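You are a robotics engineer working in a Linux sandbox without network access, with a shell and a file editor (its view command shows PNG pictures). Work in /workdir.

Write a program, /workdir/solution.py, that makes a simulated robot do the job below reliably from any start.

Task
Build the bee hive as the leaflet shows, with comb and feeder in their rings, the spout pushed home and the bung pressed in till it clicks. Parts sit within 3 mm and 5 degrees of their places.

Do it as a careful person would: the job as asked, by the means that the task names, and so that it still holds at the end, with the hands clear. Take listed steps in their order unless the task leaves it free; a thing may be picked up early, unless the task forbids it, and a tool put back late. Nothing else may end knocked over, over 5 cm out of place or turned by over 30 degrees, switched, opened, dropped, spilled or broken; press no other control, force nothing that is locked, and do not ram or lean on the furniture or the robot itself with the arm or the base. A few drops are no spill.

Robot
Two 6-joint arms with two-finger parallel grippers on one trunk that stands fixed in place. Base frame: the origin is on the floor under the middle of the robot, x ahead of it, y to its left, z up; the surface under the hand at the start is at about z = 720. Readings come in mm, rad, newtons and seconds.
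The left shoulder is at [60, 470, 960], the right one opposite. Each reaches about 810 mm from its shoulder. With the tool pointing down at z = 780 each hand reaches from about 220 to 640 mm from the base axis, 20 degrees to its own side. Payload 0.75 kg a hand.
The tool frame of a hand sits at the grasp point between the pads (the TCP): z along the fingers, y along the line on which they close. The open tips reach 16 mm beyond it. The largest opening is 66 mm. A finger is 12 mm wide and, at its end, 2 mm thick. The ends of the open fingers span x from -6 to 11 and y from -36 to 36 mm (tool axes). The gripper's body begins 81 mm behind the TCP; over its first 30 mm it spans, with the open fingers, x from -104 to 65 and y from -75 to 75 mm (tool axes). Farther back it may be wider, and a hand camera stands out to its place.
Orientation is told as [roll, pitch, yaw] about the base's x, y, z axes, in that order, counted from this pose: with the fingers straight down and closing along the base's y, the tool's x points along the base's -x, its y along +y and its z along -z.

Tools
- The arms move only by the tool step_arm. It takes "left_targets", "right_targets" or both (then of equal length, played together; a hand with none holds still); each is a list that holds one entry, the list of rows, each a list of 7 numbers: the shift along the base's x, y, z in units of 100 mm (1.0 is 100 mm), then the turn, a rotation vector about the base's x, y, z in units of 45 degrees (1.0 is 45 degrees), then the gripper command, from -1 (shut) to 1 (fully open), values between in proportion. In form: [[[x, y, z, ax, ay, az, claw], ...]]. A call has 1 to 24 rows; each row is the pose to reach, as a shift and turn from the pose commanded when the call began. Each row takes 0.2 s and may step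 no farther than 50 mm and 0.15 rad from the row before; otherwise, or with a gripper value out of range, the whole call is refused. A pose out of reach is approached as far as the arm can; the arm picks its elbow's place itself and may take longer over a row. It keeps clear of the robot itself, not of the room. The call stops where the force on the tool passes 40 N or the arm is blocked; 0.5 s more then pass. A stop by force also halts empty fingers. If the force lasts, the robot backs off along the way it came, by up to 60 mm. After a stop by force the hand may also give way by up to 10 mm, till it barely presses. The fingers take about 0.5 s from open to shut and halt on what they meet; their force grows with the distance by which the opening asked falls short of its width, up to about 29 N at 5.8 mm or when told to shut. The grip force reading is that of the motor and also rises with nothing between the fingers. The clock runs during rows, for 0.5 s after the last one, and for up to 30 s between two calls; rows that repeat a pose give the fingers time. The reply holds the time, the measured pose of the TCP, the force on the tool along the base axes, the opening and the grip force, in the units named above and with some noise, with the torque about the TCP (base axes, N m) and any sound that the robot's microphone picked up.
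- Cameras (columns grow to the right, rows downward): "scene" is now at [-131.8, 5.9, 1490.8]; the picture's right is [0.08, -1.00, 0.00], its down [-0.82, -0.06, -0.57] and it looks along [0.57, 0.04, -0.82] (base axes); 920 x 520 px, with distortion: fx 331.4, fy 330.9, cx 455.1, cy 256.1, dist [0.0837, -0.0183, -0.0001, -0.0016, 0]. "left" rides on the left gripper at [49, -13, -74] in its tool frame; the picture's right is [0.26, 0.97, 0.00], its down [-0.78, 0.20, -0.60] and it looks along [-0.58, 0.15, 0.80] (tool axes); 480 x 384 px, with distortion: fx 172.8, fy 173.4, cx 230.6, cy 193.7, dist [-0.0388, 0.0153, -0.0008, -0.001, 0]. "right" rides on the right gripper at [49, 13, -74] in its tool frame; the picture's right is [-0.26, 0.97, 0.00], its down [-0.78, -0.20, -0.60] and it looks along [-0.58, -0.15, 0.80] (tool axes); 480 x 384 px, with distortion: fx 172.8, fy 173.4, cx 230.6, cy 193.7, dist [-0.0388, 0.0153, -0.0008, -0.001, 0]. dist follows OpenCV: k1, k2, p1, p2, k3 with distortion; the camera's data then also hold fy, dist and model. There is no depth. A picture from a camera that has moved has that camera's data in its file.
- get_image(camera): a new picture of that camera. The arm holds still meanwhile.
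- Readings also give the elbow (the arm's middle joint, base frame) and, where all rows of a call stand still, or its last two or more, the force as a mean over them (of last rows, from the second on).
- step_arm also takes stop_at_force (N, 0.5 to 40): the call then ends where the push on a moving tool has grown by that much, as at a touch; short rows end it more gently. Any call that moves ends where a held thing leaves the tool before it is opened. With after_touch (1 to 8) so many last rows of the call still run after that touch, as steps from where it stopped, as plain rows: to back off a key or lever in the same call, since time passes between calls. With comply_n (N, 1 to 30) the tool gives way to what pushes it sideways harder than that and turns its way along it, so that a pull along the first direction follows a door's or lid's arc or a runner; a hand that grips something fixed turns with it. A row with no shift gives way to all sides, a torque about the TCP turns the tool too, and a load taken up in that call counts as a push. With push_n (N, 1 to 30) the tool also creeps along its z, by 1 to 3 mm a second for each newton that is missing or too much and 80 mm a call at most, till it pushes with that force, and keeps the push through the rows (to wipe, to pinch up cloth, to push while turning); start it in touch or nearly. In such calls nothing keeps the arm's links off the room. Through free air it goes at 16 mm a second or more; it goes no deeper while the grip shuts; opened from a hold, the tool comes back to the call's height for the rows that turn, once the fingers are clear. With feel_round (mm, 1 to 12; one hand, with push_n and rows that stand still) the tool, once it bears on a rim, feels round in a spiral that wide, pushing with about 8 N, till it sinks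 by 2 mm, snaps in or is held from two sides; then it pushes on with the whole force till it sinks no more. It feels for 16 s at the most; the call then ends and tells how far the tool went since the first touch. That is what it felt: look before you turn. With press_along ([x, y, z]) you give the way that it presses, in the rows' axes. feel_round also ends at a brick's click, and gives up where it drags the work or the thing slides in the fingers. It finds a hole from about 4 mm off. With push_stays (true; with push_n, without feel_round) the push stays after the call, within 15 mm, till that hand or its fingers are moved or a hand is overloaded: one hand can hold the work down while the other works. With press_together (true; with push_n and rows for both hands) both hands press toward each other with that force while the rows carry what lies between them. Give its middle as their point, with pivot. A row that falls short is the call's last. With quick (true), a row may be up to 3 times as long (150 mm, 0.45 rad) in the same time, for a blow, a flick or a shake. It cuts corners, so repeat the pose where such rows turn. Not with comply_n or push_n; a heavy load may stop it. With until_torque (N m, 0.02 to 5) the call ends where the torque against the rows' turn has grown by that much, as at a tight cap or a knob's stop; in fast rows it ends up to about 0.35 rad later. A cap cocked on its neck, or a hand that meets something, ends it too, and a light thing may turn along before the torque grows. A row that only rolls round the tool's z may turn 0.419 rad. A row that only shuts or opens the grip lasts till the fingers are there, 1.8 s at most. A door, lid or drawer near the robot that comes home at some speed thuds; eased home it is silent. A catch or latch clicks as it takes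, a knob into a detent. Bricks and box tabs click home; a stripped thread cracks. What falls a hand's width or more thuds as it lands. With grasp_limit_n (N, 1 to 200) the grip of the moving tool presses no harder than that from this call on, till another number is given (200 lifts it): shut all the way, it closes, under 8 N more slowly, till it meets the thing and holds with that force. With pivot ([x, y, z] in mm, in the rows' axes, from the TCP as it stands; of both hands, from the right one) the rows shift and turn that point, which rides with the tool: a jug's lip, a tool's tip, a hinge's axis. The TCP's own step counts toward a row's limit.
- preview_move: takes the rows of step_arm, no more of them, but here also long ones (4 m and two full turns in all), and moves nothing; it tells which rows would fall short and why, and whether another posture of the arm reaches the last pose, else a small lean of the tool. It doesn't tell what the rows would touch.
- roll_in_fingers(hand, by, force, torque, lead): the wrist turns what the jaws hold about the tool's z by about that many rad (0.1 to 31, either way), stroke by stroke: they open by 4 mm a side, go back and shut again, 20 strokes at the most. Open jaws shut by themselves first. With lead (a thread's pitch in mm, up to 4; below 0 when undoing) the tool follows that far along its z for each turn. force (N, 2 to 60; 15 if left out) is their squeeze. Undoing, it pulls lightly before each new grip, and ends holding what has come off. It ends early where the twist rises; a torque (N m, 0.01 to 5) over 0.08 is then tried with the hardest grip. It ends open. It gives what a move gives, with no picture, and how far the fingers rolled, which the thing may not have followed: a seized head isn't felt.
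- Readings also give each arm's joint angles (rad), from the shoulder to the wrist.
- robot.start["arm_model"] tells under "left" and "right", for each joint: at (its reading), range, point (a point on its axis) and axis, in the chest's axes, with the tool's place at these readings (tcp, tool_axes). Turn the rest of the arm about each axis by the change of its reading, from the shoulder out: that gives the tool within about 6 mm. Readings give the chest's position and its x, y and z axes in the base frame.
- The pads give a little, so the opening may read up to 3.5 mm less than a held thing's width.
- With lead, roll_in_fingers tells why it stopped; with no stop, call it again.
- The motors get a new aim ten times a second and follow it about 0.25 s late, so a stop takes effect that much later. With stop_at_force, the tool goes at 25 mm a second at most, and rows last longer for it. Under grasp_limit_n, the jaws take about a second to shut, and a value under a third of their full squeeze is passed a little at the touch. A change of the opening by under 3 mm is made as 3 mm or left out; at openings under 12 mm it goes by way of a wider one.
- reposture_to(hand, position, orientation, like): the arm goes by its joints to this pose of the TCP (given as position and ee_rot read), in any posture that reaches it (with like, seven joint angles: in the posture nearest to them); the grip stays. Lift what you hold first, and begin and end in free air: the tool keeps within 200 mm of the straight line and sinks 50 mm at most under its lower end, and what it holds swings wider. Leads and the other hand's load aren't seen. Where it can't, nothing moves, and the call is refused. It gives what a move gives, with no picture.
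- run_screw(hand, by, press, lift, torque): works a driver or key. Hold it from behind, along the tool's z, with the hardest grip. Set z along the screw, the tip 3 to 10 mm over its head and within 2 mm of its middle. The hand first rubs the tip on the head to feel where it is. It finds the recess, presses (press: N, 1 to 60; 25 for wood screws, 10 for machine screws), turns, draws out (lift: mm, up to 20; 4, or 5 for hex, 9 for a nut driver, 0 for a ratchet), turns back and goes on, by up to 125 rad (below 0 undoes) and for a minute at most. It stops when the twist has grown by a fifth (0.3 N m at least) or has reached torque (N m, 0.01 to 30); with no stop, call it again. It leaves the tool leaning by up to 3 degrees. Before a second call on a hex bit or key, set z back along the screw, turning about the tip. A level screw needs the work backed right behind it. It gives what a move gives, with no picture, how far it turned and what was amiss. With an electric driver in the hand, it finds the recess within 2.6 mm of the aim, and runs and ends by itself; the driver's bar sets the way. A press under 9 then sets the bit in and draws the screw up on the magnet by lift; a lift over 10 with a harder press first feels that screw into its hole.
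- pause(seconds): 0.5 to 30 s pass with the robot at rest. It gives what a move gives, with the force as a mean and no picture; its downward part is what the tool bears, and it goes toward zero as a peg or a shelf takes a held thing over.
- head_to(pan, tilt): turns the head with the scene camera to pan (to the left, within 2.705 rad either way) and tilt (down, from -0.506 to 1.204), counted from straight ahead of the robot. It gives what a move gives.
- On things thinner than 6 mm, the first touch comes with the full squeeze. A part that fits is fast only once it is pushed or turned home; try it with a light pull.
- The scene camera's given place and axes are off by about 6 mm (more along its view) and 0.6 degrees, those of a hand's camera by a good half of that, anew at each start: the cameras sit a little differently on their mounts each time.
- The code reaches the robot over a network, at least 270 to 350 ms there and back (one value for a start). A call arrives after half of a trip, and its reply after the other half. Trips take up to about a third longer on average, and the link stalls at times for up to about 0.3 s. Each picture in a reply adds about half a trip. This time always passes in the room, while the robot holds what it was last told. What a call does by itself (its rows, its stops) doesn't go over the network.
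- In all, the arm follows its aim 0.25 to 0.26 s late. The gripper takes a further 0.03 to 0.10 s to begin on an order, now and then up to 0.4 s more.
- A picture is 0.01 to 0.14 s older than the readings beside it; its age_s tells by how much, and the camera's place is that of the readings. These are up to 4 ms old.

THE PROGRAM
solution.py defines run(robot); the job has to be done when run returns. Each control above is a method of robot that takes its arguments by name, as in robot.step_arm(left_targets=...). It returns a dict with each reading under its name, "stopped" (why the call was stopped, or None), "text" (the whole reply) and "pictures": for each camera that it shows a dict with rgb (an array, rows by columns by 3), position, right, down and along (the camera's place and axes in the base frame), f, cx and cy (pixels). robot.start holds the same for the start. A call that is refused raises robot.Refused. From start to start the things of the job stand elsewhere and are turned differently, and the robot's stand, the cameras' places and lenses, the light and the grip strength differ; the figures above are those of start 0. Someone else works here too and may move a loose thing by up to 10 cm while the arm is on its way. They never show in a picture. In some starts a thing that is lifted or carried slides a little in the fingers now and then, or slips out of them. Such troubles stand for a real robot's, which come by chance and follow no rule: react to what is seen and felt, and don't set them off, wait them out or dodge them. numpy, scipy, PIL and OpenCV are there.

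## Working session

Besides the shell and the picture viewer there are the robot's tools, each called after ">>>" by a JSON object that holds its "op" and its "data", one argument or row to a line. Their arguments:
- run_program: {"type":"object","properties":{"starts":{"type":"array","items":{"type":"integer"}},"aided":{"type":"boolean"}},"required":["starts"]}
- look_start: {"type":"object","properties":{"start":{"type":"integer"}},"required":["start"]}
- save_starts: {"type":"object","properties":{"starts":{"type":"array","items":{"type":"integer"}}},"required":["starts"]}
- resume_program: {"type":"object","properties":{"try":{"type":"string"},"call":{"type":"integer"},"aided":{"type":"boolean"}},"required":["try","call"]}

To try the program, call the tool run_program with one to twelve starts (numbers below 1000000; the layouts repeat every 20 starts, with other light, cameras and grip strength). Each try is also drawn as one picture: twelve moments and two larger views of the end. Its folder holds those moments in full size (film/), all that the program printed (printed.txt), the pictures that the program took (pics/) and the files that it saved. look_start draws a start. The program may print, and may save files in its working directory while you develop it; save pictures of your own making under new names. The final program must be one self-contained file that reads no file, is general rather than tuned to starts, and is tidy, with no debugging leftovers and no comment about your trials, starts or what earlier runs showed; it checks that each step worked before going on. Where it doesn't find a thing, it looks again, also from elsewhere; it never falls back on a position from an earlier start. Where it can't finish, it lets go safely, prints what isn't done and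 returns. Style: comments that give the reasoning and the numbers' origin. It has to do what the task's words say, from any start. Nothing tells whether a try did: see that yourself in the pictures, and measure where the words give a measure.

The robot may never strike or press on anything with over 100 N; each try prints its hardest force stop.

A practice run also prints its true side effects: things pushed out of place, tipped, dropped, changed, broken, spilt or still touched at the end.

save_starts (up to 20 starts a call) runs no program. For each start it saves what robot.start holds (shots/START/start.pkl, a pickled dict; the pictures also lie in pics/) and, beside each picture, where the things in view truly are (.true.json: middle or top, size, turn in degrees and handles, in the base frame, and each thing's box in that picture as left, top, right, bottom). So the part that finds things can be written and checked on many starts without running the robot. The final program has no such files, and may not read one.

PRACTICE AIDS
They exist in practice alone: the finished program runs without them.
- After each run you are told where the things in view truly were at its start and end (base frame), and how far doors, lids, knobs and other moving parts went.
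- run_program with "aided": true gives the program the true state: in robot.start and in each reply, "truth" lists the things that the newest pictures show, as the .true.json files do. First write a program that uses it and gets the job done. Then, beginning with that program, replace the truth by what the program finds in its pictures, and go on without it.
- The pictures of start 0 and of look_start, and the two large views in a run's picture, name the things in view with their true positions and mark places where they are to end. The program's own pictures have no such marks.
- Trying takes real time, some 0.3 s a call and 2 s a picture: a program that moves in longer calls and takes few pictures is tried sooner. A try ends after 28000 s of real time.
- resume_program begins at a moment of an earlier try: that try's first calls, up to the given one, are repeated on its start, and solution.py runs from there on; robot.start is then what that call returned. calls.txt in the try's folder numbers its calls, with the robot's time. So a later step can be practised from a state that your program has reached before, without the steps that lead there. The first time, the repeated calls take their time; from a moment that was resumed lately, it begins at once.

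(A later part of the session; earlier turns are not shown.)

```bash
cd /workdir; cat src/c_vision.py src/d_arm.py src/e_world.py
```

```text
# ---------------------------------------------------------------- pictures

DIRECTIONS = 12     # edge directions are told apart in steps of 15 degrees
BORDER = 60         # px of empty margin round the evidence maps


class Picture:
    """A camera's picture and the evidence of edges and colours in it."""

    def __init__(self, camera, data):
        self.camera = camera
        self.rgb = np.asarray(data['rgb'], np.float32)
        self.size = np.array(self.rgb.shape[1::-1])
        self.K = np.array([[data['f'], 0, data['cx']], [0, data['fy'], data['cy']], [0, 0, 1]])
        self.dist = np.array(data['dist'], float)
        u, _, v = np.linalg.svd(np.array([data['right'], data['down'], data['along']]).T)
        self.told = pose(u @ v, data['position'])
        self.maps = None

    def pixels(self, points):
        """Projects points of the camera's frame; those behind it land far outside."""
        xy = points[..., :2] / np.maximum(points[..., 2:], 1e-3)
        x, y = xy[..., 0], xy[..., 1]
        r2 = np.minimum(x * x + y * y, 3)
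        k1, k2, p1, p2 = self.dist[:4]
        gain = 1 + k1 * r2 + k2 * r2 * r2
        bent = np.stack([x * gain + 2 * p1 * x * y + p2 * (r2 + 2 * x * x),
                         y * gain + 2 * p2 * x * y + p1 * (r2 + 2 * y * y)], -1)
        return bent * self.K.diagonal()[:2] + self.K[:2, 2]

    def ray(self, uv):
        xy = cv2.undistortPoints(np.reshape(uv, (1, 1, 2)).astype(float), self.K, self.dist)
        return unit(np.r_[xy.ravel(), 1])

    def within(self, uv):
        return ((uv > 3) & (uv < self.size - 4)).all(-1)

    def sample(self, uv):
        uv = uv.astype(np.float32)
        return cv2.remap(self.rgb, uv[..., 0], uv[..., 1], cv2.INTER_CUBIC,
                         borderMode=cv2.BORDER_REPLICATE)

    def shades(self):
        """Hue, saturation and brightness of each pixel, balanced on the table."""
        log = np.log(cv2.GaussianBlur(self.rgb, (0, 0), 0.6) + 10)
        tints = np.dstack([log[..., 1] - log[..., 0], log[..., 2] - log[..., 0], log.mean(2)])
        table = grid(range(300, 720, 10), range(-600, 600, 10), [TABLE_Z])
        uv = self.pixels(apply(inv(self.told), table))
        u, v = uv[self.within(uv)].astype(int).T
        offsets, cast = tints[v, u] - TABLE_TINT, np.zeros(3)
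        for _ in range(8):      # mean shift to the commonest tint near the table's
            weight = np.exp(-0.5 * (((offsets - cast) / (0.07, 0.15, 0.3)) ** 2).sum(1))
            cast = weight @ offsets / (weight.sum() + 5)
        a, b, brightness = np.moveaxis(tints - np.float32(cast), 2, 0)
        return np.degrees(np.arctan2(b, a)), np.hypot(a, b), brightness

    def prepare(self):
        """One map of 0 to 1 for each edge direction, then one for each colour."""
        log = cv2.GaussianBlur(np.log(self.rgb + 12), (0, 0), 0.9)
        gx, gy = cv2.Sobel(log, -1, 1, 0) / 8, cv2.Sobel(log, -1, 0, 1) / 8
        xx, xy, yy = (gx * gx).sum(2), (gx * gy).sum(2), (gy * gy).sum(2)
        maps = []
        for a in np.arange(DIRECTIONS) * np.pi / DIRECTIONS:
            c, s = float(np.cos(a)), float(np.sin(a))
            across = np.maximum(xx * c * c + 2 * xy * c * s + yy * s * s, 0)
            edge = np.maximum(np.sqrt(across) - 1.5 * np.sqrt(np.abs(xx + yy - across)), 0)
            maps.append(cv2.GaussianBlur(edge / (edge + 0.05), (0, 0), 0.9))
        shades = self.shades()
        for mean, scatter in COLOURS.values():
            off = sum(((shade - m) / s) ** 2 for shade, m, s in zip(shades, mean, scatter))
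            maps.append(1 / (1 + (off / 6) ** 2))
        self.maps = np.pad(np.array(maps), ((0, 0), (BORDER, BORDER), (BORDER, BORDER)))

    def edge_offsets(self, uv, normal, reach):
        """How far along each normal the likeliest edge lies, and its weight."""
        steps = np.arange(-reach - 1, reach + 1.01, 0.5)
        across = uv[:, None] + steps[:, None] * normal[:, None]
        along = (normal[:, ::-1] * (1, -1))[:, None]
        profile = sum(self.sample(across + k * along) for k in (-1, 0, 1)) / 3
        slope, steps = norm(profile[:, 2:] - profile[:, :-2]), steps[2:-2]
        before, middle, after = slope[:, :-2], slope[:, 1:-1], slope[:, 2:]
        peaks = (middle >= before) & (middle > after) & (middle > 3)    # 3: the grain
        merit = peaks * np.sqrt(middle) * np.exp(-(steps / reach) ** 2)
        best = np.arange(len(uv)), merit.argmax(1)
        a, b, c = before[best], middle[best], after[best]
        offset = steps[best[1]] + 0.25 * (a - c) / np.minimum(a - 2 * b + c, -1e-6)
        return np.where(peaks[best], offset, 0), peaks[best] * b / (b + 8)


class Sight:
    """One shape in one picture. Poses are the part's, in the camera's frame."""

    def __init__(self, picture, shape, blockers):
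        self.picture, self.shape, self.blockers = picture, shape, blockers

    def shows(self, T, points):
        seen = apply(T, points)
        return self.picture.within(self.picture.pixels(seen)) & ~self.blockers.hide(seen, 0 * Z)

    def edges(self, T):
        """The edges in view, and their share of those that the part turns to us."""
        rows = self.shape.outline(inv(T)[:3, 3])
        shown = self.shows(T, rows[:, :3])
        return rows[shown], shown.mean() if len(rows) else 0

    def project(self, T, rows):
        uv = self.picture.pixels(apply(T, rows[:, :3]))
        along = unit(self.picture.pixels(apply(T, rows[:, :3] + 0.2 * rows[:, 3:])) - uv)
        return uv, along[:, ::-1] * (-1, 1)

    def evidence(self, T, reach):
        """Mean edge and colour evidence for all shifts of up to reach px."""
        shape, picture = self.shape, self.picture
        windows = sliding_window_view(picture.maps, (2 * reach + 1,) * 2, (1, 2))

        def total(channel, uv, weight):
            u, v = (np.round(uv).astype(int) + BORDER - reach).T
            return np.tensordot(np.float32(weight), windows[channel, v, u], 1)

        rows, share = self.edges(T)
        uv, normal = self.project(T, rows)
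        direction = np.round(np.arctan2(normal[:, 1], normal[:, 0]) / np.pi * DIRECTIONS)
        # A few edges would match anything, so over half hidden counts against a pose.
        edge = total(direction.astype(int) % DIRECTIONS, uv,
                     np.full(len(uv), min(1, 2 * share) / max(len(uv), 1)))
        eye, points = inv(T)[:3, 3], shape.spots[:, :3]
        facing = (unit(eye - points) * shape.spots[:, 3:]).sum(1) - 0.15
        shown = (facing > 0) & self.shows(T, points) & ~shape.body.hide(points, eye)
        # Each colour that should show has to be there, hence the geometric mean.
        colours = []
        for index in np.unique(shape.spot_colours):
            these = shown & (shape.spot_colours == index)
            if facing[these].sum() > 1:
                colours.append(total(DIRECTIONS + index, picture.pixels(apply(T, points[these])),
                                     facing[these] / facing[these].sum()))
        return edge, np.prod(colours, 0) ** (1 / len(colours)) if colours else 0 * edge

    def match(self, T, reach):
        """The best shift of the pose across the picture, as (score, pose)."""
        edge, colour = self.evidence(T, reach)
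        score = edge * (0.1 + colour)
        v, u = np.unravel_index(score.argmax(), score.shape)
        centre = apply(T, self.shape.centre)
        there = self.picture.ray(self.picture.pixels(centre) + (u - reach, v - reach))
        return score[v, u], pose(aligning(centre, there)) @ T

    def fit(self, T, doubt, reaches=(4, 3, 2, 1.5, 1.5)):
        """Fits the edges, starting at T; doubt is the covariance that ties the fit to T.

        Gives the pose, the information that the edges alone hold about a twist
        of it (matrix and vector), and the share of the edges that were met.
        """
        start, tie = T, np.linalg.inv(doubt)
        for reach in reaches:
            rows, _ = self.edges(T)
            if len(rows) < 12:
                return T, np.zeros((6, 6)), np.zeros(6), 0
            points = rows[:, :3]
            uv, normal = self.project(T, rows)
            offset, strength = self.picture.edge_offsets(uv, normal, reach)
            slope = np.stack([((self.picture.pixels(apply(T, points + 0.1 * e)) - uv) * normal).sum(1)
                              for e in np.eye(3)], 1) / 0.1
            J = np.c_[slope, np.cross(points, slope)]
            back, x = twist(inv(T) @ start), np.zeros(6)
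            for _ in range(4):
                # Neighbouring points err alike: all count as 30 points of 0.3 px.
                met = strength / (1 + ((offset - J @ x) / (0.35 * reach)) ** 2) ** 2
                weighted = J.T * met * min(1, 30 / len(rows)) / 0.3 ** 2
                x = np.linalg.solve(weighted @ J + tie, weighted @ offset + tie @ back)
            T = T @ nudge(x)
        return T, weighted @ J, weighted @ (offset - J @ x), met.mean()


# ---------------------------------------------------------------- the arms
# Link lengths and joint ranges are those of robot.start['arm_model'].

SHOULDER = {'left': np.array([60.0, 470, 960]), 'right': np.array([60.0, -470, 960])}
MIRROR = {'left': -1, 'right': 1}       # the left arm counts joints 1, 4 and 6 the other way
UPPER_ARM, FOREARM, WRIST_TO_TCP = np.array([60.0, 0, 300]), 300.0, 199.8
JOINT_RANGE = np.array([[-3.05, -1.81, 0.03, -3.05, -1.83, -3.05],
                        [3.05, 1.22, 3.10, 3.05, 2.19, 3.05]])
DOWN = turn(Y, 180)                     # the tool's pose at roll = pitch = yaw = 0
# A finger's half width and thickness along the tool's z; its middle is at x = 2.5.
FINGER = np.array([[-75, 23, 26], [-45, 30, 26], [-20, 19, 19], [0, 10.5, 8.5], [16, 4, 2]])
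FINGER_X, FULL_OPENING = 2.5, 66.0
GRIPPER = [box(-22, 26, -75, 75, -103, -72),        # the fingers' rail
           box(26, 60, -36, 36, -100, -73),         # the camera
           box(-104, -22, -40, 40, -150, -100),     # the housing
           box(-40, 45, -45, 45, -200, -100)]       # motor and wrist


def links(side, q):
    """Points on the six joints' axes, these axes, and the tool's pose."""
    sign = MIRROR[side]
    A = rot(Z * sign * q[0])
    B = A @ rot(Y * q[1])
    C = B @ rot(Y * q[2])
    D = C @ rot(Z * sign * q[3])
    R = D @ rot(Y * q[4]) @ rot(Z * sign * q[5])
    shoulder = SHOULDER[side]
    elbow = shoulder + B @ UPPER_ARM
    wrist = elbow + C[:, 2] * FOREARM
    return (np.array([shoulder, shoulder, elbow, wrist, wrist, wrist]),
            np.array([sign * Z, A[:, 1], A[:, 1], sign * C[:, 2], D[:, 1], sign * R[:, 2]]),
            pose(R, wrist + R[:, 2] * WRIST_TO_TCP))


def forward(side, q):
    return links(side, q)[2]


def jacobian(side, q, point=0 * Z):
    """The twist about a point, in base axes, that each joint gives the tool."""
    points, axes, _ = links(side, q)
    return np.c_[np.cross(axes, point - points), axes].T


def inverse(side, T):
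    """Joint angles with the elbow up and the wrist bent forward, or None."""
    wrist = T[:3, 3] - T[:3, 2] * WRIST_TO_TCP - SHOULDER[side]
    a, b, c = norm(UPPER_ARM), FOREARM, norm(wrist)
    if not 50 < c < a + b:
        return None
    azimuth = np.arctan2(wrist[1], wrist[0])
    zenith = np.arccos(wrist[2] / c)
    upper = zenith - np.arccos((a * a + c * c - b * b) / (2 * a * c))
    upper -= np.arctan2(UPPER_ARM[0], UPPER_ARM[2])
    fore = zenith + np.arccos((b * b + c * c - a * a) / (2 * b * c))
    M = (rot(Z * azimuth) @ rot(Y * fore)).T @ T[:3, :3]
    sign = MIRROR[side]
    return np.array([sign * azimuth, upper, fore - upper, sign * np.arctan2(M[1, 2], M[0, 2]),
                     np.arccos(np.clip(M[2, 2], -1, 1)), sign * np.arctan2(M[2, 1], -M[2, 0])])


def finger_size(z):
    return np.interp(z, FINGER[:, 0], FINGER[:, 1]), np.interp(z, FINGER[:, 0], FINGER[:, 2])


def arm_solids(side, q, opening, margin=0):
    """The arm as groups for Solids; the links are cylinders of 45 mm radius."""
    points, _, tool = links(side, q)
    hand = list(GRIPPER)
    cuts = (16, 8, 0, -10, -20, -45, -75)
    for z1, z0 in zip(cuts, cuts[1:]):
        width, thickness = np.maximum(finger_size(z0), finger_size(z1))
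        hand += [box(FINGER_X - width - margin, FINGER_X + width + margin,
                     s * (opening / 2 - margin), s * (opening / 2 + thickness + margin),
                     z0, z1 + margin) for s in (-1, 1)]
    return [(tool, hand)] + [(pose(aligning(Z, b - a), a), [post(0, 0, 45, -30, norm(b - a) + 30)])
                             for a, b in (points[1:3], points[2:4])]


def hand_points(opening):
    """Points on the hand's skin in the tool's frame, and the extra room each needs."""
    fingers = []
    for z in (16, 10, 3, -5, -14, -24, -34, -45, -58, -70):
        width, thickness = finger_size(z)
        fingers += [(FINGER_X + x * width, s * (opening / 2 + y * thickness), z) for s in (-1, 1)
                    for x, y in ((-1, 0), (0, 0), (1, 0), (-0.6, 1), (0.6, 1))]
    body = np.vstack([box_edges(solid, 16)[:, :3] for solid in GRIPPER])
    return np.vstack([fingers, body]), np.r_[np.zeros(len(fingers)), np.full(len(body), 5.0)]


# ---------------------------------------------------------------- the estimate

# The joints read wrong by an offset that stays, chiefly in the wrist (the 2 to 6
# degrees of the robot's data), and by a wobble that changes with posture and load.
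OFFSET = np.array([0.6, 0.6, 0.6, 3.0, 3.0, 3.0]) * DEG
WOBBLE = np.array([0.03, 0.04, 0.04, 0.07, 0.07, 0.07]) * DEG
GOOD_FIT = 0.36         # share of edges met; chance fits on wood grain stay below 0.3


class World:
    """A Kalman filter over a tree of frames: tools, cameras and parts.

    Each frame but the tools has a parent (None is the base), a pose in it, and
    six states for a twist of that pose. A held part hangs on its tool, a built
    one on the floor, so a picture of any of them tells about all that it rides on.
    """

    def __init__(self):
        blocks = [f'{side} {kind}' for side in SIDES for kind in ('offset', 'wobble', 'camera')]
        blocks += ['scene camera', *SHAPES]
        self.slot = {name: slice(6 * i, 6 * i + 6) for i, name in enumerate(blocks)}
        self.P = np.zeros((6 * len(blocks),) * 2)
        self.parent, self.local, self.errors = {}, {}, {}
        self.q, self.opening = {}, {}
        for side in SIDES:
            for kind, sigma in (('offset', OFFSET), ('wobble', WOBBLE)):
                self.errors[f'{side} {kind}'] = np.zeros(6)
                self.loosen(f'{side} {kind}', np.diag(sigma ** 2))

    def parts(self):
        return [name for name in SHAPES if name in self.local]

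    def error(self, side):
        return self.errors[f'{side} offset'] + self.errors[f'{side} wobble']

    def joints(self, side):
        return self.q[side] + self.error(side)

    def read(self, side, q):
        """Takes new joint readings. The wobble is renewed over some 0.3 rad of travel."""
        keep = np.exp(-np.abs(q - self.q.get(side, q)).max() / 0.3)
        self.q[side], name = q, f'{side} wobble'
        self.errors[name] *= keep
        self.P[self.slot[name]] *= keep
        self.P[:, self.slot[name]] *= keep
        self.loosen(name, (1 - keep ** 2) * np.diag(WOBBLE ** 2))

    def locate(self, name):
        """A frame's pose, and its twist about the base's origin by each state."""
        if name is None or name in SIDES:
            T, J = np.eye(4), np.zeros((6, len(self.P)))
            if name:
                T = forward(name, self.joints(name))
                for kind in ('offset', 'wobble'):
                    J[:, self.slot[f'{name} {kind}']] = jacobian(name, self.joints(name))
            return T, J
        T, J = self.locate(self.parent[name])
        T = T @ self.local[name]
        J[:, self.slot[name]] += adjoint(T)
        return T, J

    def pose(self, name):
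        return self.locate(name)[0]

    def relative(self, a, b):
        """The pose of b in a, and the twist of b in its own frame by each state."""
        (A, JA), (B, JB) = self.locate(a), self.locate(b)
        return inv(A) @ B, adjoint(inv(B)) @ (JB - JA)

    def doubt(self, a, b):
        J = self.relative(a, b)[1]
        return J @ self.P @ J.T

    def loosen(self, name, covariance):
        self.P[self.slot[name], self.slot[name]] += covariance

    def put(self, name, parent, T, covariance):
        """Forgets what was known of a frame and starts it anew."""
        self.parent[name], self.local[name] = parent, T
        self.P[self.slot[name]] = self.P[:, self.slot[name]] = 0
        self.loosen(name, covariance)

    def attach(self, name, parent, covariance):
        """Hangs a part on another frame, where it is now."""
        A = np.eye(len(self.P))
        self.local[name], A[self.slot[name]] = self.relative(parent, name)
        self.parent[name], self.P = parent, A @ self.P @ A.T
        self.loosen(name, covariance)

    def update(self, measure, R, gate=np.inf):
        """Takes in measure() = (residual, its Jacobian), unless it is too unlikely."""
        total = np.zeros(len(self.P))
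        for _ in range(3):
            residual, H = measure()
            innovation = residual + H @ total
            weight = np.linalg.inv(H @ self.P @ H.T + R)
            if not total.any() and innovation @ weight @ innovation > gate:
                return False
            K = self.P @ H.T @ weight
            step = K @ innovation - total
            total += step
            for name in self.errors:
                self.errors[name] += step[self.slot[name]]
            for name in self.local:
                self.local[name] = self.local[name] @ nudge(step[self.slot[name]])
        A = np.eye(len(self.P)) - K @ H
        self.P = A @ self.P @ A.T + K @ R @ K.T
        return True

    def footprint(self, name):
        return self.pose(name) @ inv(SHAPES[name].rest)

    def area(self):
        """Corners of the table's area that holds the kit: the boards and a margin."""
        if not all(board in self.local for board in BOARDS):
            return np.array([270.0, -680]), np.array([720.0, 680])
        centres = np.array([self.pose(board)[:2, 3] for board in BOARDS])
        x = centres[:, 0].mean()
        return (np.array([x - 205, centres[:, 1].min() - 350]),
                np.array([x + 215, centres[:, 1].max() + 350]))

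    def ground(self, name, F):
        """The height at which a part with this footprint stands level, else None."""
        shape = SHAPES[name]
        if name in BOARDS:
            return TABLE_Z
        centre = apply(F @ shape.rest, shape.centre)
        skin = apply(F @ shape.rest, shape.skin)
        for board in set(BOARDS) & set(self.local):
            inside = (150, 155) - np.abs(apply(inv(self.pose(board)), np.vstack([centre, skin]))[:, :2])
            if inside[0].min() > 10:
                return TABLE_Z + BOARD_H
            if inside.min(1).max() > -5:
                return None     # it may hang over the board's edge
        return TABLE_Z

    def stand(self, name):
        """Takes in that a loose part stands level on the table or on a board."""
        height = self.ground(name, self.footprint(name))
        sigma = np.array([0.2, 0.15 * DEG, 0.15 * DEG])
        if height is None:
            height, sigma = TABLE_Z + BOARD_H / 2, np.array([3, 4 * DEG, 4 * DEG])

        def measure():
            F, J = self.footprint(name), self.locate(name)[1]
            rise = np.r_[Z, np.cross(F[:3, 3], Z)] @ J
            return np.r_[height - F[2, 3], np.cross(F[:3, 2], Z)[:2]], np.vstack([rise, J[3:5]])

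        return self.update(measure, np.diag(sigma ** 2), gate=30)

    def groups(self, leave_out=(), margin=0):
        """Groups for Solids of all parts and arms but the named ones."""
        groups = [(self.pose(name), SHAPES[name].solids)
                  for name in self.parts() if name not in leave_out]
        for side in SIDES:
            if side not in leave_out:
                groups += arm_solids(side, self.joints(side), self.opening[side], margin)
        return groups

    def sight(self, picture, name):
        view = inv(self.pose(f'{picture.camera} camera'))
        # A board lies under the other parts, and a misplaced one would hide their feet.
        groups = self.groups((name, *BOARDS), margin=1.5)
        return Sight(picture, SHAPES[name], Solids([(view @ T, rows) for T, rows in groups]))

    def track(self, picture, name):
        """Fits a part near its expected pose and takes that in; tells whether it could."""
        camera, shape, sight = f'{picture.camera} camera', SHAPES[name], self.sight(picture, name)
        T, doubt = self.relative(camera, name)[0], self.doubt(camera, name)
        centre = apply(T, shape.centre)
        about = adjoint(shift(*-shape.centre))
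        sigma = np.sqrt((about @ doubt @ about.T).diagonal())
        reach = 3 * sigma[:3].max() * picture.K[0, 0] / norm(centre)
        if reach > 3:
            rolls = (-6, -3, 0, 3, 6) if sigma[3:].max() > DEG and shape.radius > 30 else (0,)
            depths = (-0.08, -0.04, 0, 0.04, 0.08) if reach > 10 else (0,)
            T = max((sight.match(pose(rot(unit(centre) * roll * DEG), centre * depth) @ T,
                                 int(min(reach, 40)))
                     for roll in rolls for depth in depths), key=first)[1]
        T, information, pull, met = sight.fit(T, 4 * doubt + spread(0.5, 0.5))
        if met < GOOD_FIT or sight.edges(T)[1] < 0.2:
            return False
        if self.parent[name] is None and picture.camera in SIDES:
            T, information, pull = self.untwin(sight, name, T, information, pull)
        R = np.linalg.inv(information + np.linalg.inv(spread(200, 200)))
        pull = R @ pull

        def measure():
            expected, J = self.relative(camera, name)
            return twist(inv(expected) @ T) + pull, J

        # However many edges there are, blur and shading shift them all by a part of
        # a pixel. That much doubt stays across the view, and in proportion along it.
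        bias = (0.15 if picture.camera in SIDES else 0.4) * norm(centre) / picture.K[0, 0]
        depth = np.r_[T[:3, :3].T @ centre, 0 * Z] * bias / shape.radius
        R += spread(bias, bias / shape.radius / DEG) + np.outer(depth, depth)
        return self.update(measure, R, gate=35)

    def untwin(self, sight, name, T, information, pull):
        """Turns a part round if its pegs or its entrance show better that way."""
        shape = SHAPES[name]
        twins = [shift(*shape.centre) @ turn(Z, angle) @ shift(*-shape.centre) for angle in shape.twins]
        score, twin = max(((sight.match(T @ twin, 0)[0], twin) for twin in twins),
                          key=first, default=(0, None))
        if score <= 1.03 * sight.match(T, 0)[0]:
            return T, information, pull
        A = np.eye(len(self.P))
        A[self.slot[name], self.slot[name]] = adjoint(inv(twin))
        self.local[name], self.P = self.local[name] @ twin, A @ self.P @ A.T
        return sight.fit(T @ twin, spread(3, 3), (2, 1.5))[:3]

    def search(self, picture, name, around=None, radius=np.inf):
        """Looks for a part standing on the table. Gives (score, footprint), best first."""
        shape, sight = SHAPES[name], self.sight(picture, name)
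        camera = self.pose(f'{picture.camera} camera')
        view, height = inv(camera), TABLE_Z + (name not in BOARDS) * BOARD_H / 2
        middle = apply(shape.rest, shape.centre)
        taken = [(inv(self.pose(other)), SHAPES[other]) for other in self.parts()
                 if other != name and (other in BOARDS) == (name in BOARDS)]
        low, high = self.area()

        def footprint(spot, yaw):
            return shift(*spot[:2], height) @ turn(Z, yaw) @ shift(*-middle[:2], 0)

        def attempt(spot, yaw, reach):
            score, T = sight.match(view @ footprint(spot, yaw) @ shape.rest, reach)
            ray = camera[:3, :3] @ apply(T, shape.centre)
            spot = camera[:3, 3] + ray * (height + middle[2] - camera[2, 3]) / ray[2]
            gaps = [norm(np.maximum(np.abs(apply(into, spot) - other.centre) - other.half, 0))
                    for into, other in taken]
            free = min(gaps, default=np.inf) > 0.5 * shape.radius
            return score * (free and (low < spot[:2]).all() and (spot[:2] < high).all()), spot, yaw

        # Within a tile of a ninth of the camera's height the perspective hardly
        # changes, so there the part's picture can simply be shifted about.
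        tile = max(20, (camera[2, 3] - height) / 9)
        found = []
        for spot in grid(*map(np.arange, low, high + tile / 2, (tile, tile)), [height + middle[2]]):
            seen = apply(view, spot)
            if not picture.within(picture.pixels(seen)) or seen[2] < 0.5 * norm(seen):
                continue
            if around is not None and norm(spot[:2] - around[:2]) > radius + tile:
                continue
            reach = int(min(0.65 * tile * picture.K[0, 0] / seen[2], 30))
            T = view @ footprint(spot, shape.yaws[0]) @ shape.rest
            if sight.evidence(T, reach)[1].max() > 0.25:
                found.append(max((attempt(spot, yaw, reach) for yaw in shape.yaws), key=first))
        found.sort(key=first, reverse=True)
        steps = (-5, -2.5, 0, 2.5, 5) if len(shape.yaws) > 1 else (0,)
        results = []
        for _, spot, yaw in found[:8]:
            _, spot, yaw = max((attempt(spot, yaw + step, 4) for step in steps), key=first)
            score, spot, yaw = max((attempt(spot, yaw + twin, 1) for twin in (0, *shape.twins)), key=first)
            results.append((score, footprint(spot, yaw)))
        return sorted(results, key=first, reverse=True)


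def first(items):
    return items[0]
```

```bash
cd /workdir; cat src/f_rig.py
```

```text
# ---------------------------------------------------------------- moving

# Friction leaves each joint behind its command by this much (rad), on the side it
# came from. Commands lead by as much, else small moves would not happen at all.
PLAY = np.array([5, 16, 10, 3, 4, 3]) * 1e-3
STIFFNESS = np.array([120, 190, 190, 90, 90, 60]) * 1e3     # N mm per rad of lag
ROOM = 15.0     # mm kept between a travelling hand and everything else
PARK = {side: shift(280, SHOULDER[side][1], 1080) @ DOWN for side in SIDES}


def other_side(side):
    return SIDES[side == 'left']


def strain(q):
    """How awkward a posture is; inf near a joint's stop, the stretched arm or wrist."""
    if q is None or q[2] < 0.62 or q[4] < 0.25:
        return np.inf
    if (np.minimum(q - JOINT_RANGE[0], JOINT_RANGE[1] - q) < 0.12).any():
        return np.inf
    return (2 * max(0, 0.95 - q[2]) + max(0, 0.6 - q[4]) + max(0, q[4] - 1.8)
            + 0.15 * q[3] ** 2 + 0.04 * q[5] ** 2)


def raised(side, T, rise):
    """The pose lifted, and drawn in as far as keeps the wrist within 585 mm."""
    T = shift(0, 0, rise) @ T
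    wrist = T[:3, 3] - T[:3, 2] * WRIST_TO_TCP - SHOULDER[side]
    excess = norm(wrist[:2]) - np.sqrt(max(585 ** 2 - wrist[2] ** 2, 0))
    return shift(*-unit(wrist[:2]) * np.clip(excess, 0, rise), 0) @ T


def distance_apart(A, B):
    """mm between two poses, a rad counting as the 300 mm of a row's limits."""
    x = twist(inv(A) @ B)
    return max(norm(x[:3]), 300 * norm(x[3:]))


def straight(side, A, B, step):
    """Postures along the straight line from A (left out) to B; None if one is out of reach."""
    n = int(np.ceil(distance_apart(A, B) / step + 1e-6))
    path = [inverse(side, between(A, B, k / n)) for k in range(1, n + 1)]
    return None if any(q is None for q in path) else path


def sweep(side, qa, qb, step):
    """Postures from qa (left out) to qb, evenly in the joints, at most step apart."""
    poses = [forward(side, q) for q in np.linspace(qa, qb, 7)]
    longest = 6.2 * max(map(distance_apart, poses, poses[1:]))
    n = int(np.ceil(max(longest, 250 * np.abs(qb - qa).max()) / step + 1e-6))
    return list(np.linspace(qa, qb, n + 1)[1:])


class Rig:
    """The robot together with the estimate. Poses and postures here are true ones."""

    def __init__(self, robot):
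        self.robot, self.world = robot, World()
        self.lead = {side: np.zeros(6) for side in SIDES}       # command minus reading
        self.asked = dict.fromkeys(SIDES, FULL_OPENING)
        self.mount = {}
        self.take(robot.start)
        for side in SIDES:
            told = Picture(side, robot.start['pictures'][side]).told
            self.mount[side] = inv(forward(side, self.world.q[side])) @ told
            self.world.put(f'{side} camera', side, self.mount[side], spread(3, 0.35))

    def take(self, reply):
        """Takes in a reply. Its tool poses are finer than its joint angles."""
        self.reply = reply
        for side in SIDES:
            roll, pitch, yaw = reply[f'{side}_ee_rot']
            T = pose(rot(Z * yaw) @ rot(Y * pitch) @ rot(X * roll), reply[f'{side}_position'])
            q, coarse = inverse(side, T @ DOWN), np.delete(reply[f'{side}_joint angles'], 2)
            self.world.read(side, coarse if q is None or np.abs(q - coarse).max() > 0.03 else q)
            self.world.opening[side] = reply[f'{side}_opening']

    def picture(self, camera):
        picture = Picture(camera, self.robot.get_image(camera=camera)['pictures'][camera])
        picture.prepare()
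        if camera in SIDES:     # the arm may have crept since its last reading
            q = inverse(camera, picture.told @ inv(self.mount[camera]))
            if q is not None and np.abs(q - self.world.q[camera]).max() < 0.05:
                self.world.read(camera, q)
        return picture

    def held(self, side):
        return next((name for name, parent in self.world.parent.items()
                     if parent == side and name in SHAPES), None)

    # -- clearance

    def obstacles(self, side, leave_out=(), more=()):
        """All that this hand and its load must keep off."""
        (_, right), (back, left) = self.world.area()
        room = [box(-500, 1500, -1500, 1500, 0, TABLE_Z),
                box(-500, 190, -1500, 1500, 0, 840),                # the robot's platform
                box(back + 10, 1500, -1500, 1500, 0, 1000),         # the leaflet
                box(0, 1500, right - 50, -1500, 0, 1010),           # neighbours' things
                box(0, 1500, left + 50, 1500, 0, 1010)]
        room += [post(*shoulder[:2], 110, 0, 1010) for shoulder in SHOULDER.values()]
        groups = self.world.groups((side, self.held(side), *leave_out))
        return Solids(groups + [(np.eye(4), room)] + list(more))

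    def clearance(self, side, path, obstacles, opening=None, load=None):
        """The least room along a path; load holds further points in the tool's frame."""
        points, extra = hand_points(self.world.opening[side] if opening is None else opening)
        least = np.inf
        for q in path:
            joints, _, T = links(side, q)
            forearm = np.linspace(joints[2], joints[3], 7)
            least = min(least, (obstacles.distance(apply(T, points)) - extra).min(),
                        obstacles.distance(forearm, 100).min() - 45)
            if load is not None:
                least = min(least, obstacles.distance(apply(T, load)).min())
            if least < 0:
                break
        return least

    def load(self, side):
        name = self.held(side)
        return apply(self.world.local[name], SHAPES[name].skin) if name else None

    # -- commands

    def command(self, side, commands, hold=0, **options):
        """Plays commanded joint readings as rows. A stop ends it with a Setback."""
        last = self.world.q[side] + self.lead[side]
        rows = []
        for q in commands:
            rows += sweep(side, rows[-1] if rows else last, q, 44)
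        rows += rows[-1:] * hold
        claw = 2 * self.asked[side] / FULL_OPENING - 1
        while rows:
            chunk, rows, A = rows[:24], rows[24:], forward(side, last)
            poses = [forward(side, q) for q in chunk]
            targets = [np.r_[(T[:3, 3] - A[:3, 3]) / 100,
                             rotvec(T[:3, :3] @ A[:3, :3].T) / (45 * DEG), claw].tolist() for T in poses]
            self.take(self.robot.step_arm(**{f'{side}_targets': [targets]}, **options))
            last = chunk[-1]
            self.lead[side] = last - self.world.q[side]
            short = distance_apart(poses[-1], forward(side, self.world.q[side])) > 60
            if self.reply['stopped'] or short:
                self.lead[side] = np.zeros(6)
                raise Setback(f'the {side} arm stopped: {self.reply["stopped"] or "out of reach"}')

    def drive(self, side, path, free=True, hold=0, play=PLAY):
        """Follows postures, one a row, each joint's command leading by its play.

        Where the hand may be held back (not free), the lag that results is kept in mind.
        """
        q, lead = self.world.q[side], np.clip(self.lead[side], -PLAY, PLAY)
        commands = []
        for target in path - self.world.error(side):
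            moves = np.abs(target - q) > 4e-4
            lead = np.where(moves, np.sign(target - q) * play, lead)
            if not commands:    # all joints take up their play first, to set off together
                commands.append(q + lead)
            q = np.where(moves, target, q)
            commands.append(q + lead)
        self.command(side, commands, hold)
        if free:
            self.lead[side] = lead

    def grip(self, side, opening, force=200):
        self.asked[side] = opening
        lead = self.lead[side]
        self.command(side, [self.world.q[side] + lead], hold=2, grasp_limit_n=force)
        self.lead[side] = lead

    def slide(self, side, T, step=12, free=True):
        """Moves the tool straight to T, by step mm a row."""
        path = straight(side, self.world.pose(side), T, step)
        if path is None or np.abs(np.diff([self.world.joints(side)] + path, axis=0)).max() > 1:
            raise Setback(f'the {side} arm cannot go straight there')
        self.drive(side, path, free, hold=1)

    def lift(self, side, rise):
        self.slide(side, raised(side, self.world.pose(side), rise))

    def settle(self, side, T, point, tolerance=(0.4, 0.4, 1.5), axes=np.eye(3)):
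        """Brings a point that rides on the tool to where it is with the tool at T.

        The tolerances hold along the given axes. Every move of the three big joints
        ends about a millimetre at random, so as few of them as possible take part,
        and the wrist does the rest at the price of a slight tilt.
        """
        scale = np.r_[tolerance, [0.6 * DEG] * 3]
        turned = np.kron(np.eye(2), axes.T) / scale[:, None]
        aim = apply(T @ inv(self.world.pose(side)), point)
        on_tool = apply(inv(T), aim)
        for _ in range(6):
            now, q = self.world.pose(side), self.world.joints(side)
            error = turned @ np.r_[aim - apply(now, on_tool), rotvec(T[:3, :3] @ now[:3, :3].T)]
            if np.abs(error).max() < 1:
                return True
            J = turned @ jacobian(side, q, apply(now, on_tool))
            options = []
            for big in itertools.product((False, True), repeat=3):
                used = np.array(big + (True,) * 3)
                step = np.zeros(6)
                step[used] = np.linalg.lstsq(J[:, used], error, rcond=None)[0]
                options.append((norm(error - J @ step) ** 2 + 1.0 * sum(big), step))
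            self.drive(side, [q + min(options, key=first)[1]], hold=1, play=0.85 * PLAY)
        return False

    def travel(self, side, goal, opening=None):
        """Goes to a posture by the lowest way that keeps clear: up, across and down."""
        if opening is not None:
            self.asked[side] = opening
        start, load, obstacles = self.world.joints(side), self.load(side), self.obstacles(side)
        span = max(self.asked[side], self.world.opening[side])
        A, B = forward(side, start), forward(side, goal)
        step = 30 if self.held(side) else 42
        ends = [self.clearance(side, [q], obstacles, span, load) for q in (start, goal)]
        park = inverse(side, PARK[side])
        for vias, level in itertools.product(([], [park]), (0, 30, 60, 100, 150, 210, 280)):
            rises = [max(0, min(A[2, 3], B[2, 3]) + level - T[2, 3]) for T in (A, B)]
            up, down = (straight(side, T, raised(side, T, rise), step) if rise else []
                        for T, rise in zip((A, B), rises))
            if up is None or down is None:
                continue
            up, down = [start] + up, down[::-1] + [goal]
            if max(np.abs(np.diff(leg, axis=0)).max(initial=0) for leg in (up, down)) > 0.6:
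                continue
            stops = [up[-1], *vias, down[0]]
            across = [q for a, b in zip(stops, stops[1:]) for q in sweep(side, a, b, step)]
            if (self.clearance(side, across, obstacles, span, load) >= min(ROOM, max(ends) - 2, level + min(ends) - 2)
                    and all(self.clearance(side, leg, obstacles, span, load) >= min(ROOM, end - 2)
                            for leg, end in zip((up, down), ends))):
                return self.drive(side, up[1:] + across + down[1:], hold=1)
        raise Setback(f'no clear way for the {side} arm')

    def park(self, side):
        if distance_apart(self.world.pose(side), PARK[side]) > 60:
            self.travel(side, inverse(side, PARK[side]))

    def viewpoint(self, side, target, distances, azimuths, elevations, cost, more=(), room=25):
        """A free posture whose camera has the target in sight, clear of the fingers.

        The azimuths are those of the camera as seen from the target. cost(q, azimuth)
        adds the caller's wishes; more holds groups that will stand in the way.
        """
        mount = self.world.local[f'{side} camera']
        look = mount[:3, :3] @ unit(np.array([0, -0.4, 1]))     # the picture's upper half
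        options = []
        for (i, distance), azimuth, (k, elevation) in itertools.product(
                enumerate(distances), azimuths, enumerate(elevations)):
            out = (turn(Z, azimuth) @ turn(Y, -elevation))[:3, 0]
            eye = target + distance * out
            for roll in range(0, 360, 20):
                R = rot(out * roll * DEG) @ aligning(look, -out)
                q = inverse(side, pose(R, eye - R @ mount[:3, 3]))
                if strain(q) < np.inf:
                    options.append((strain(q) + cost(q, azimuth) + 0.4 * (i + k), q, eye))
        obstacles, between_us = self.obstacles(side, more=more), self.obstacles(side)
        for _, q, eye in sorted(options, key=first):
            if (not between_us.hide((target + 0.35 * (eye - target))[None], eye)[0]
                    and self.clearance(side, [q], obstacles, FULL_OPENING) >= room):
                return q
        return None
```

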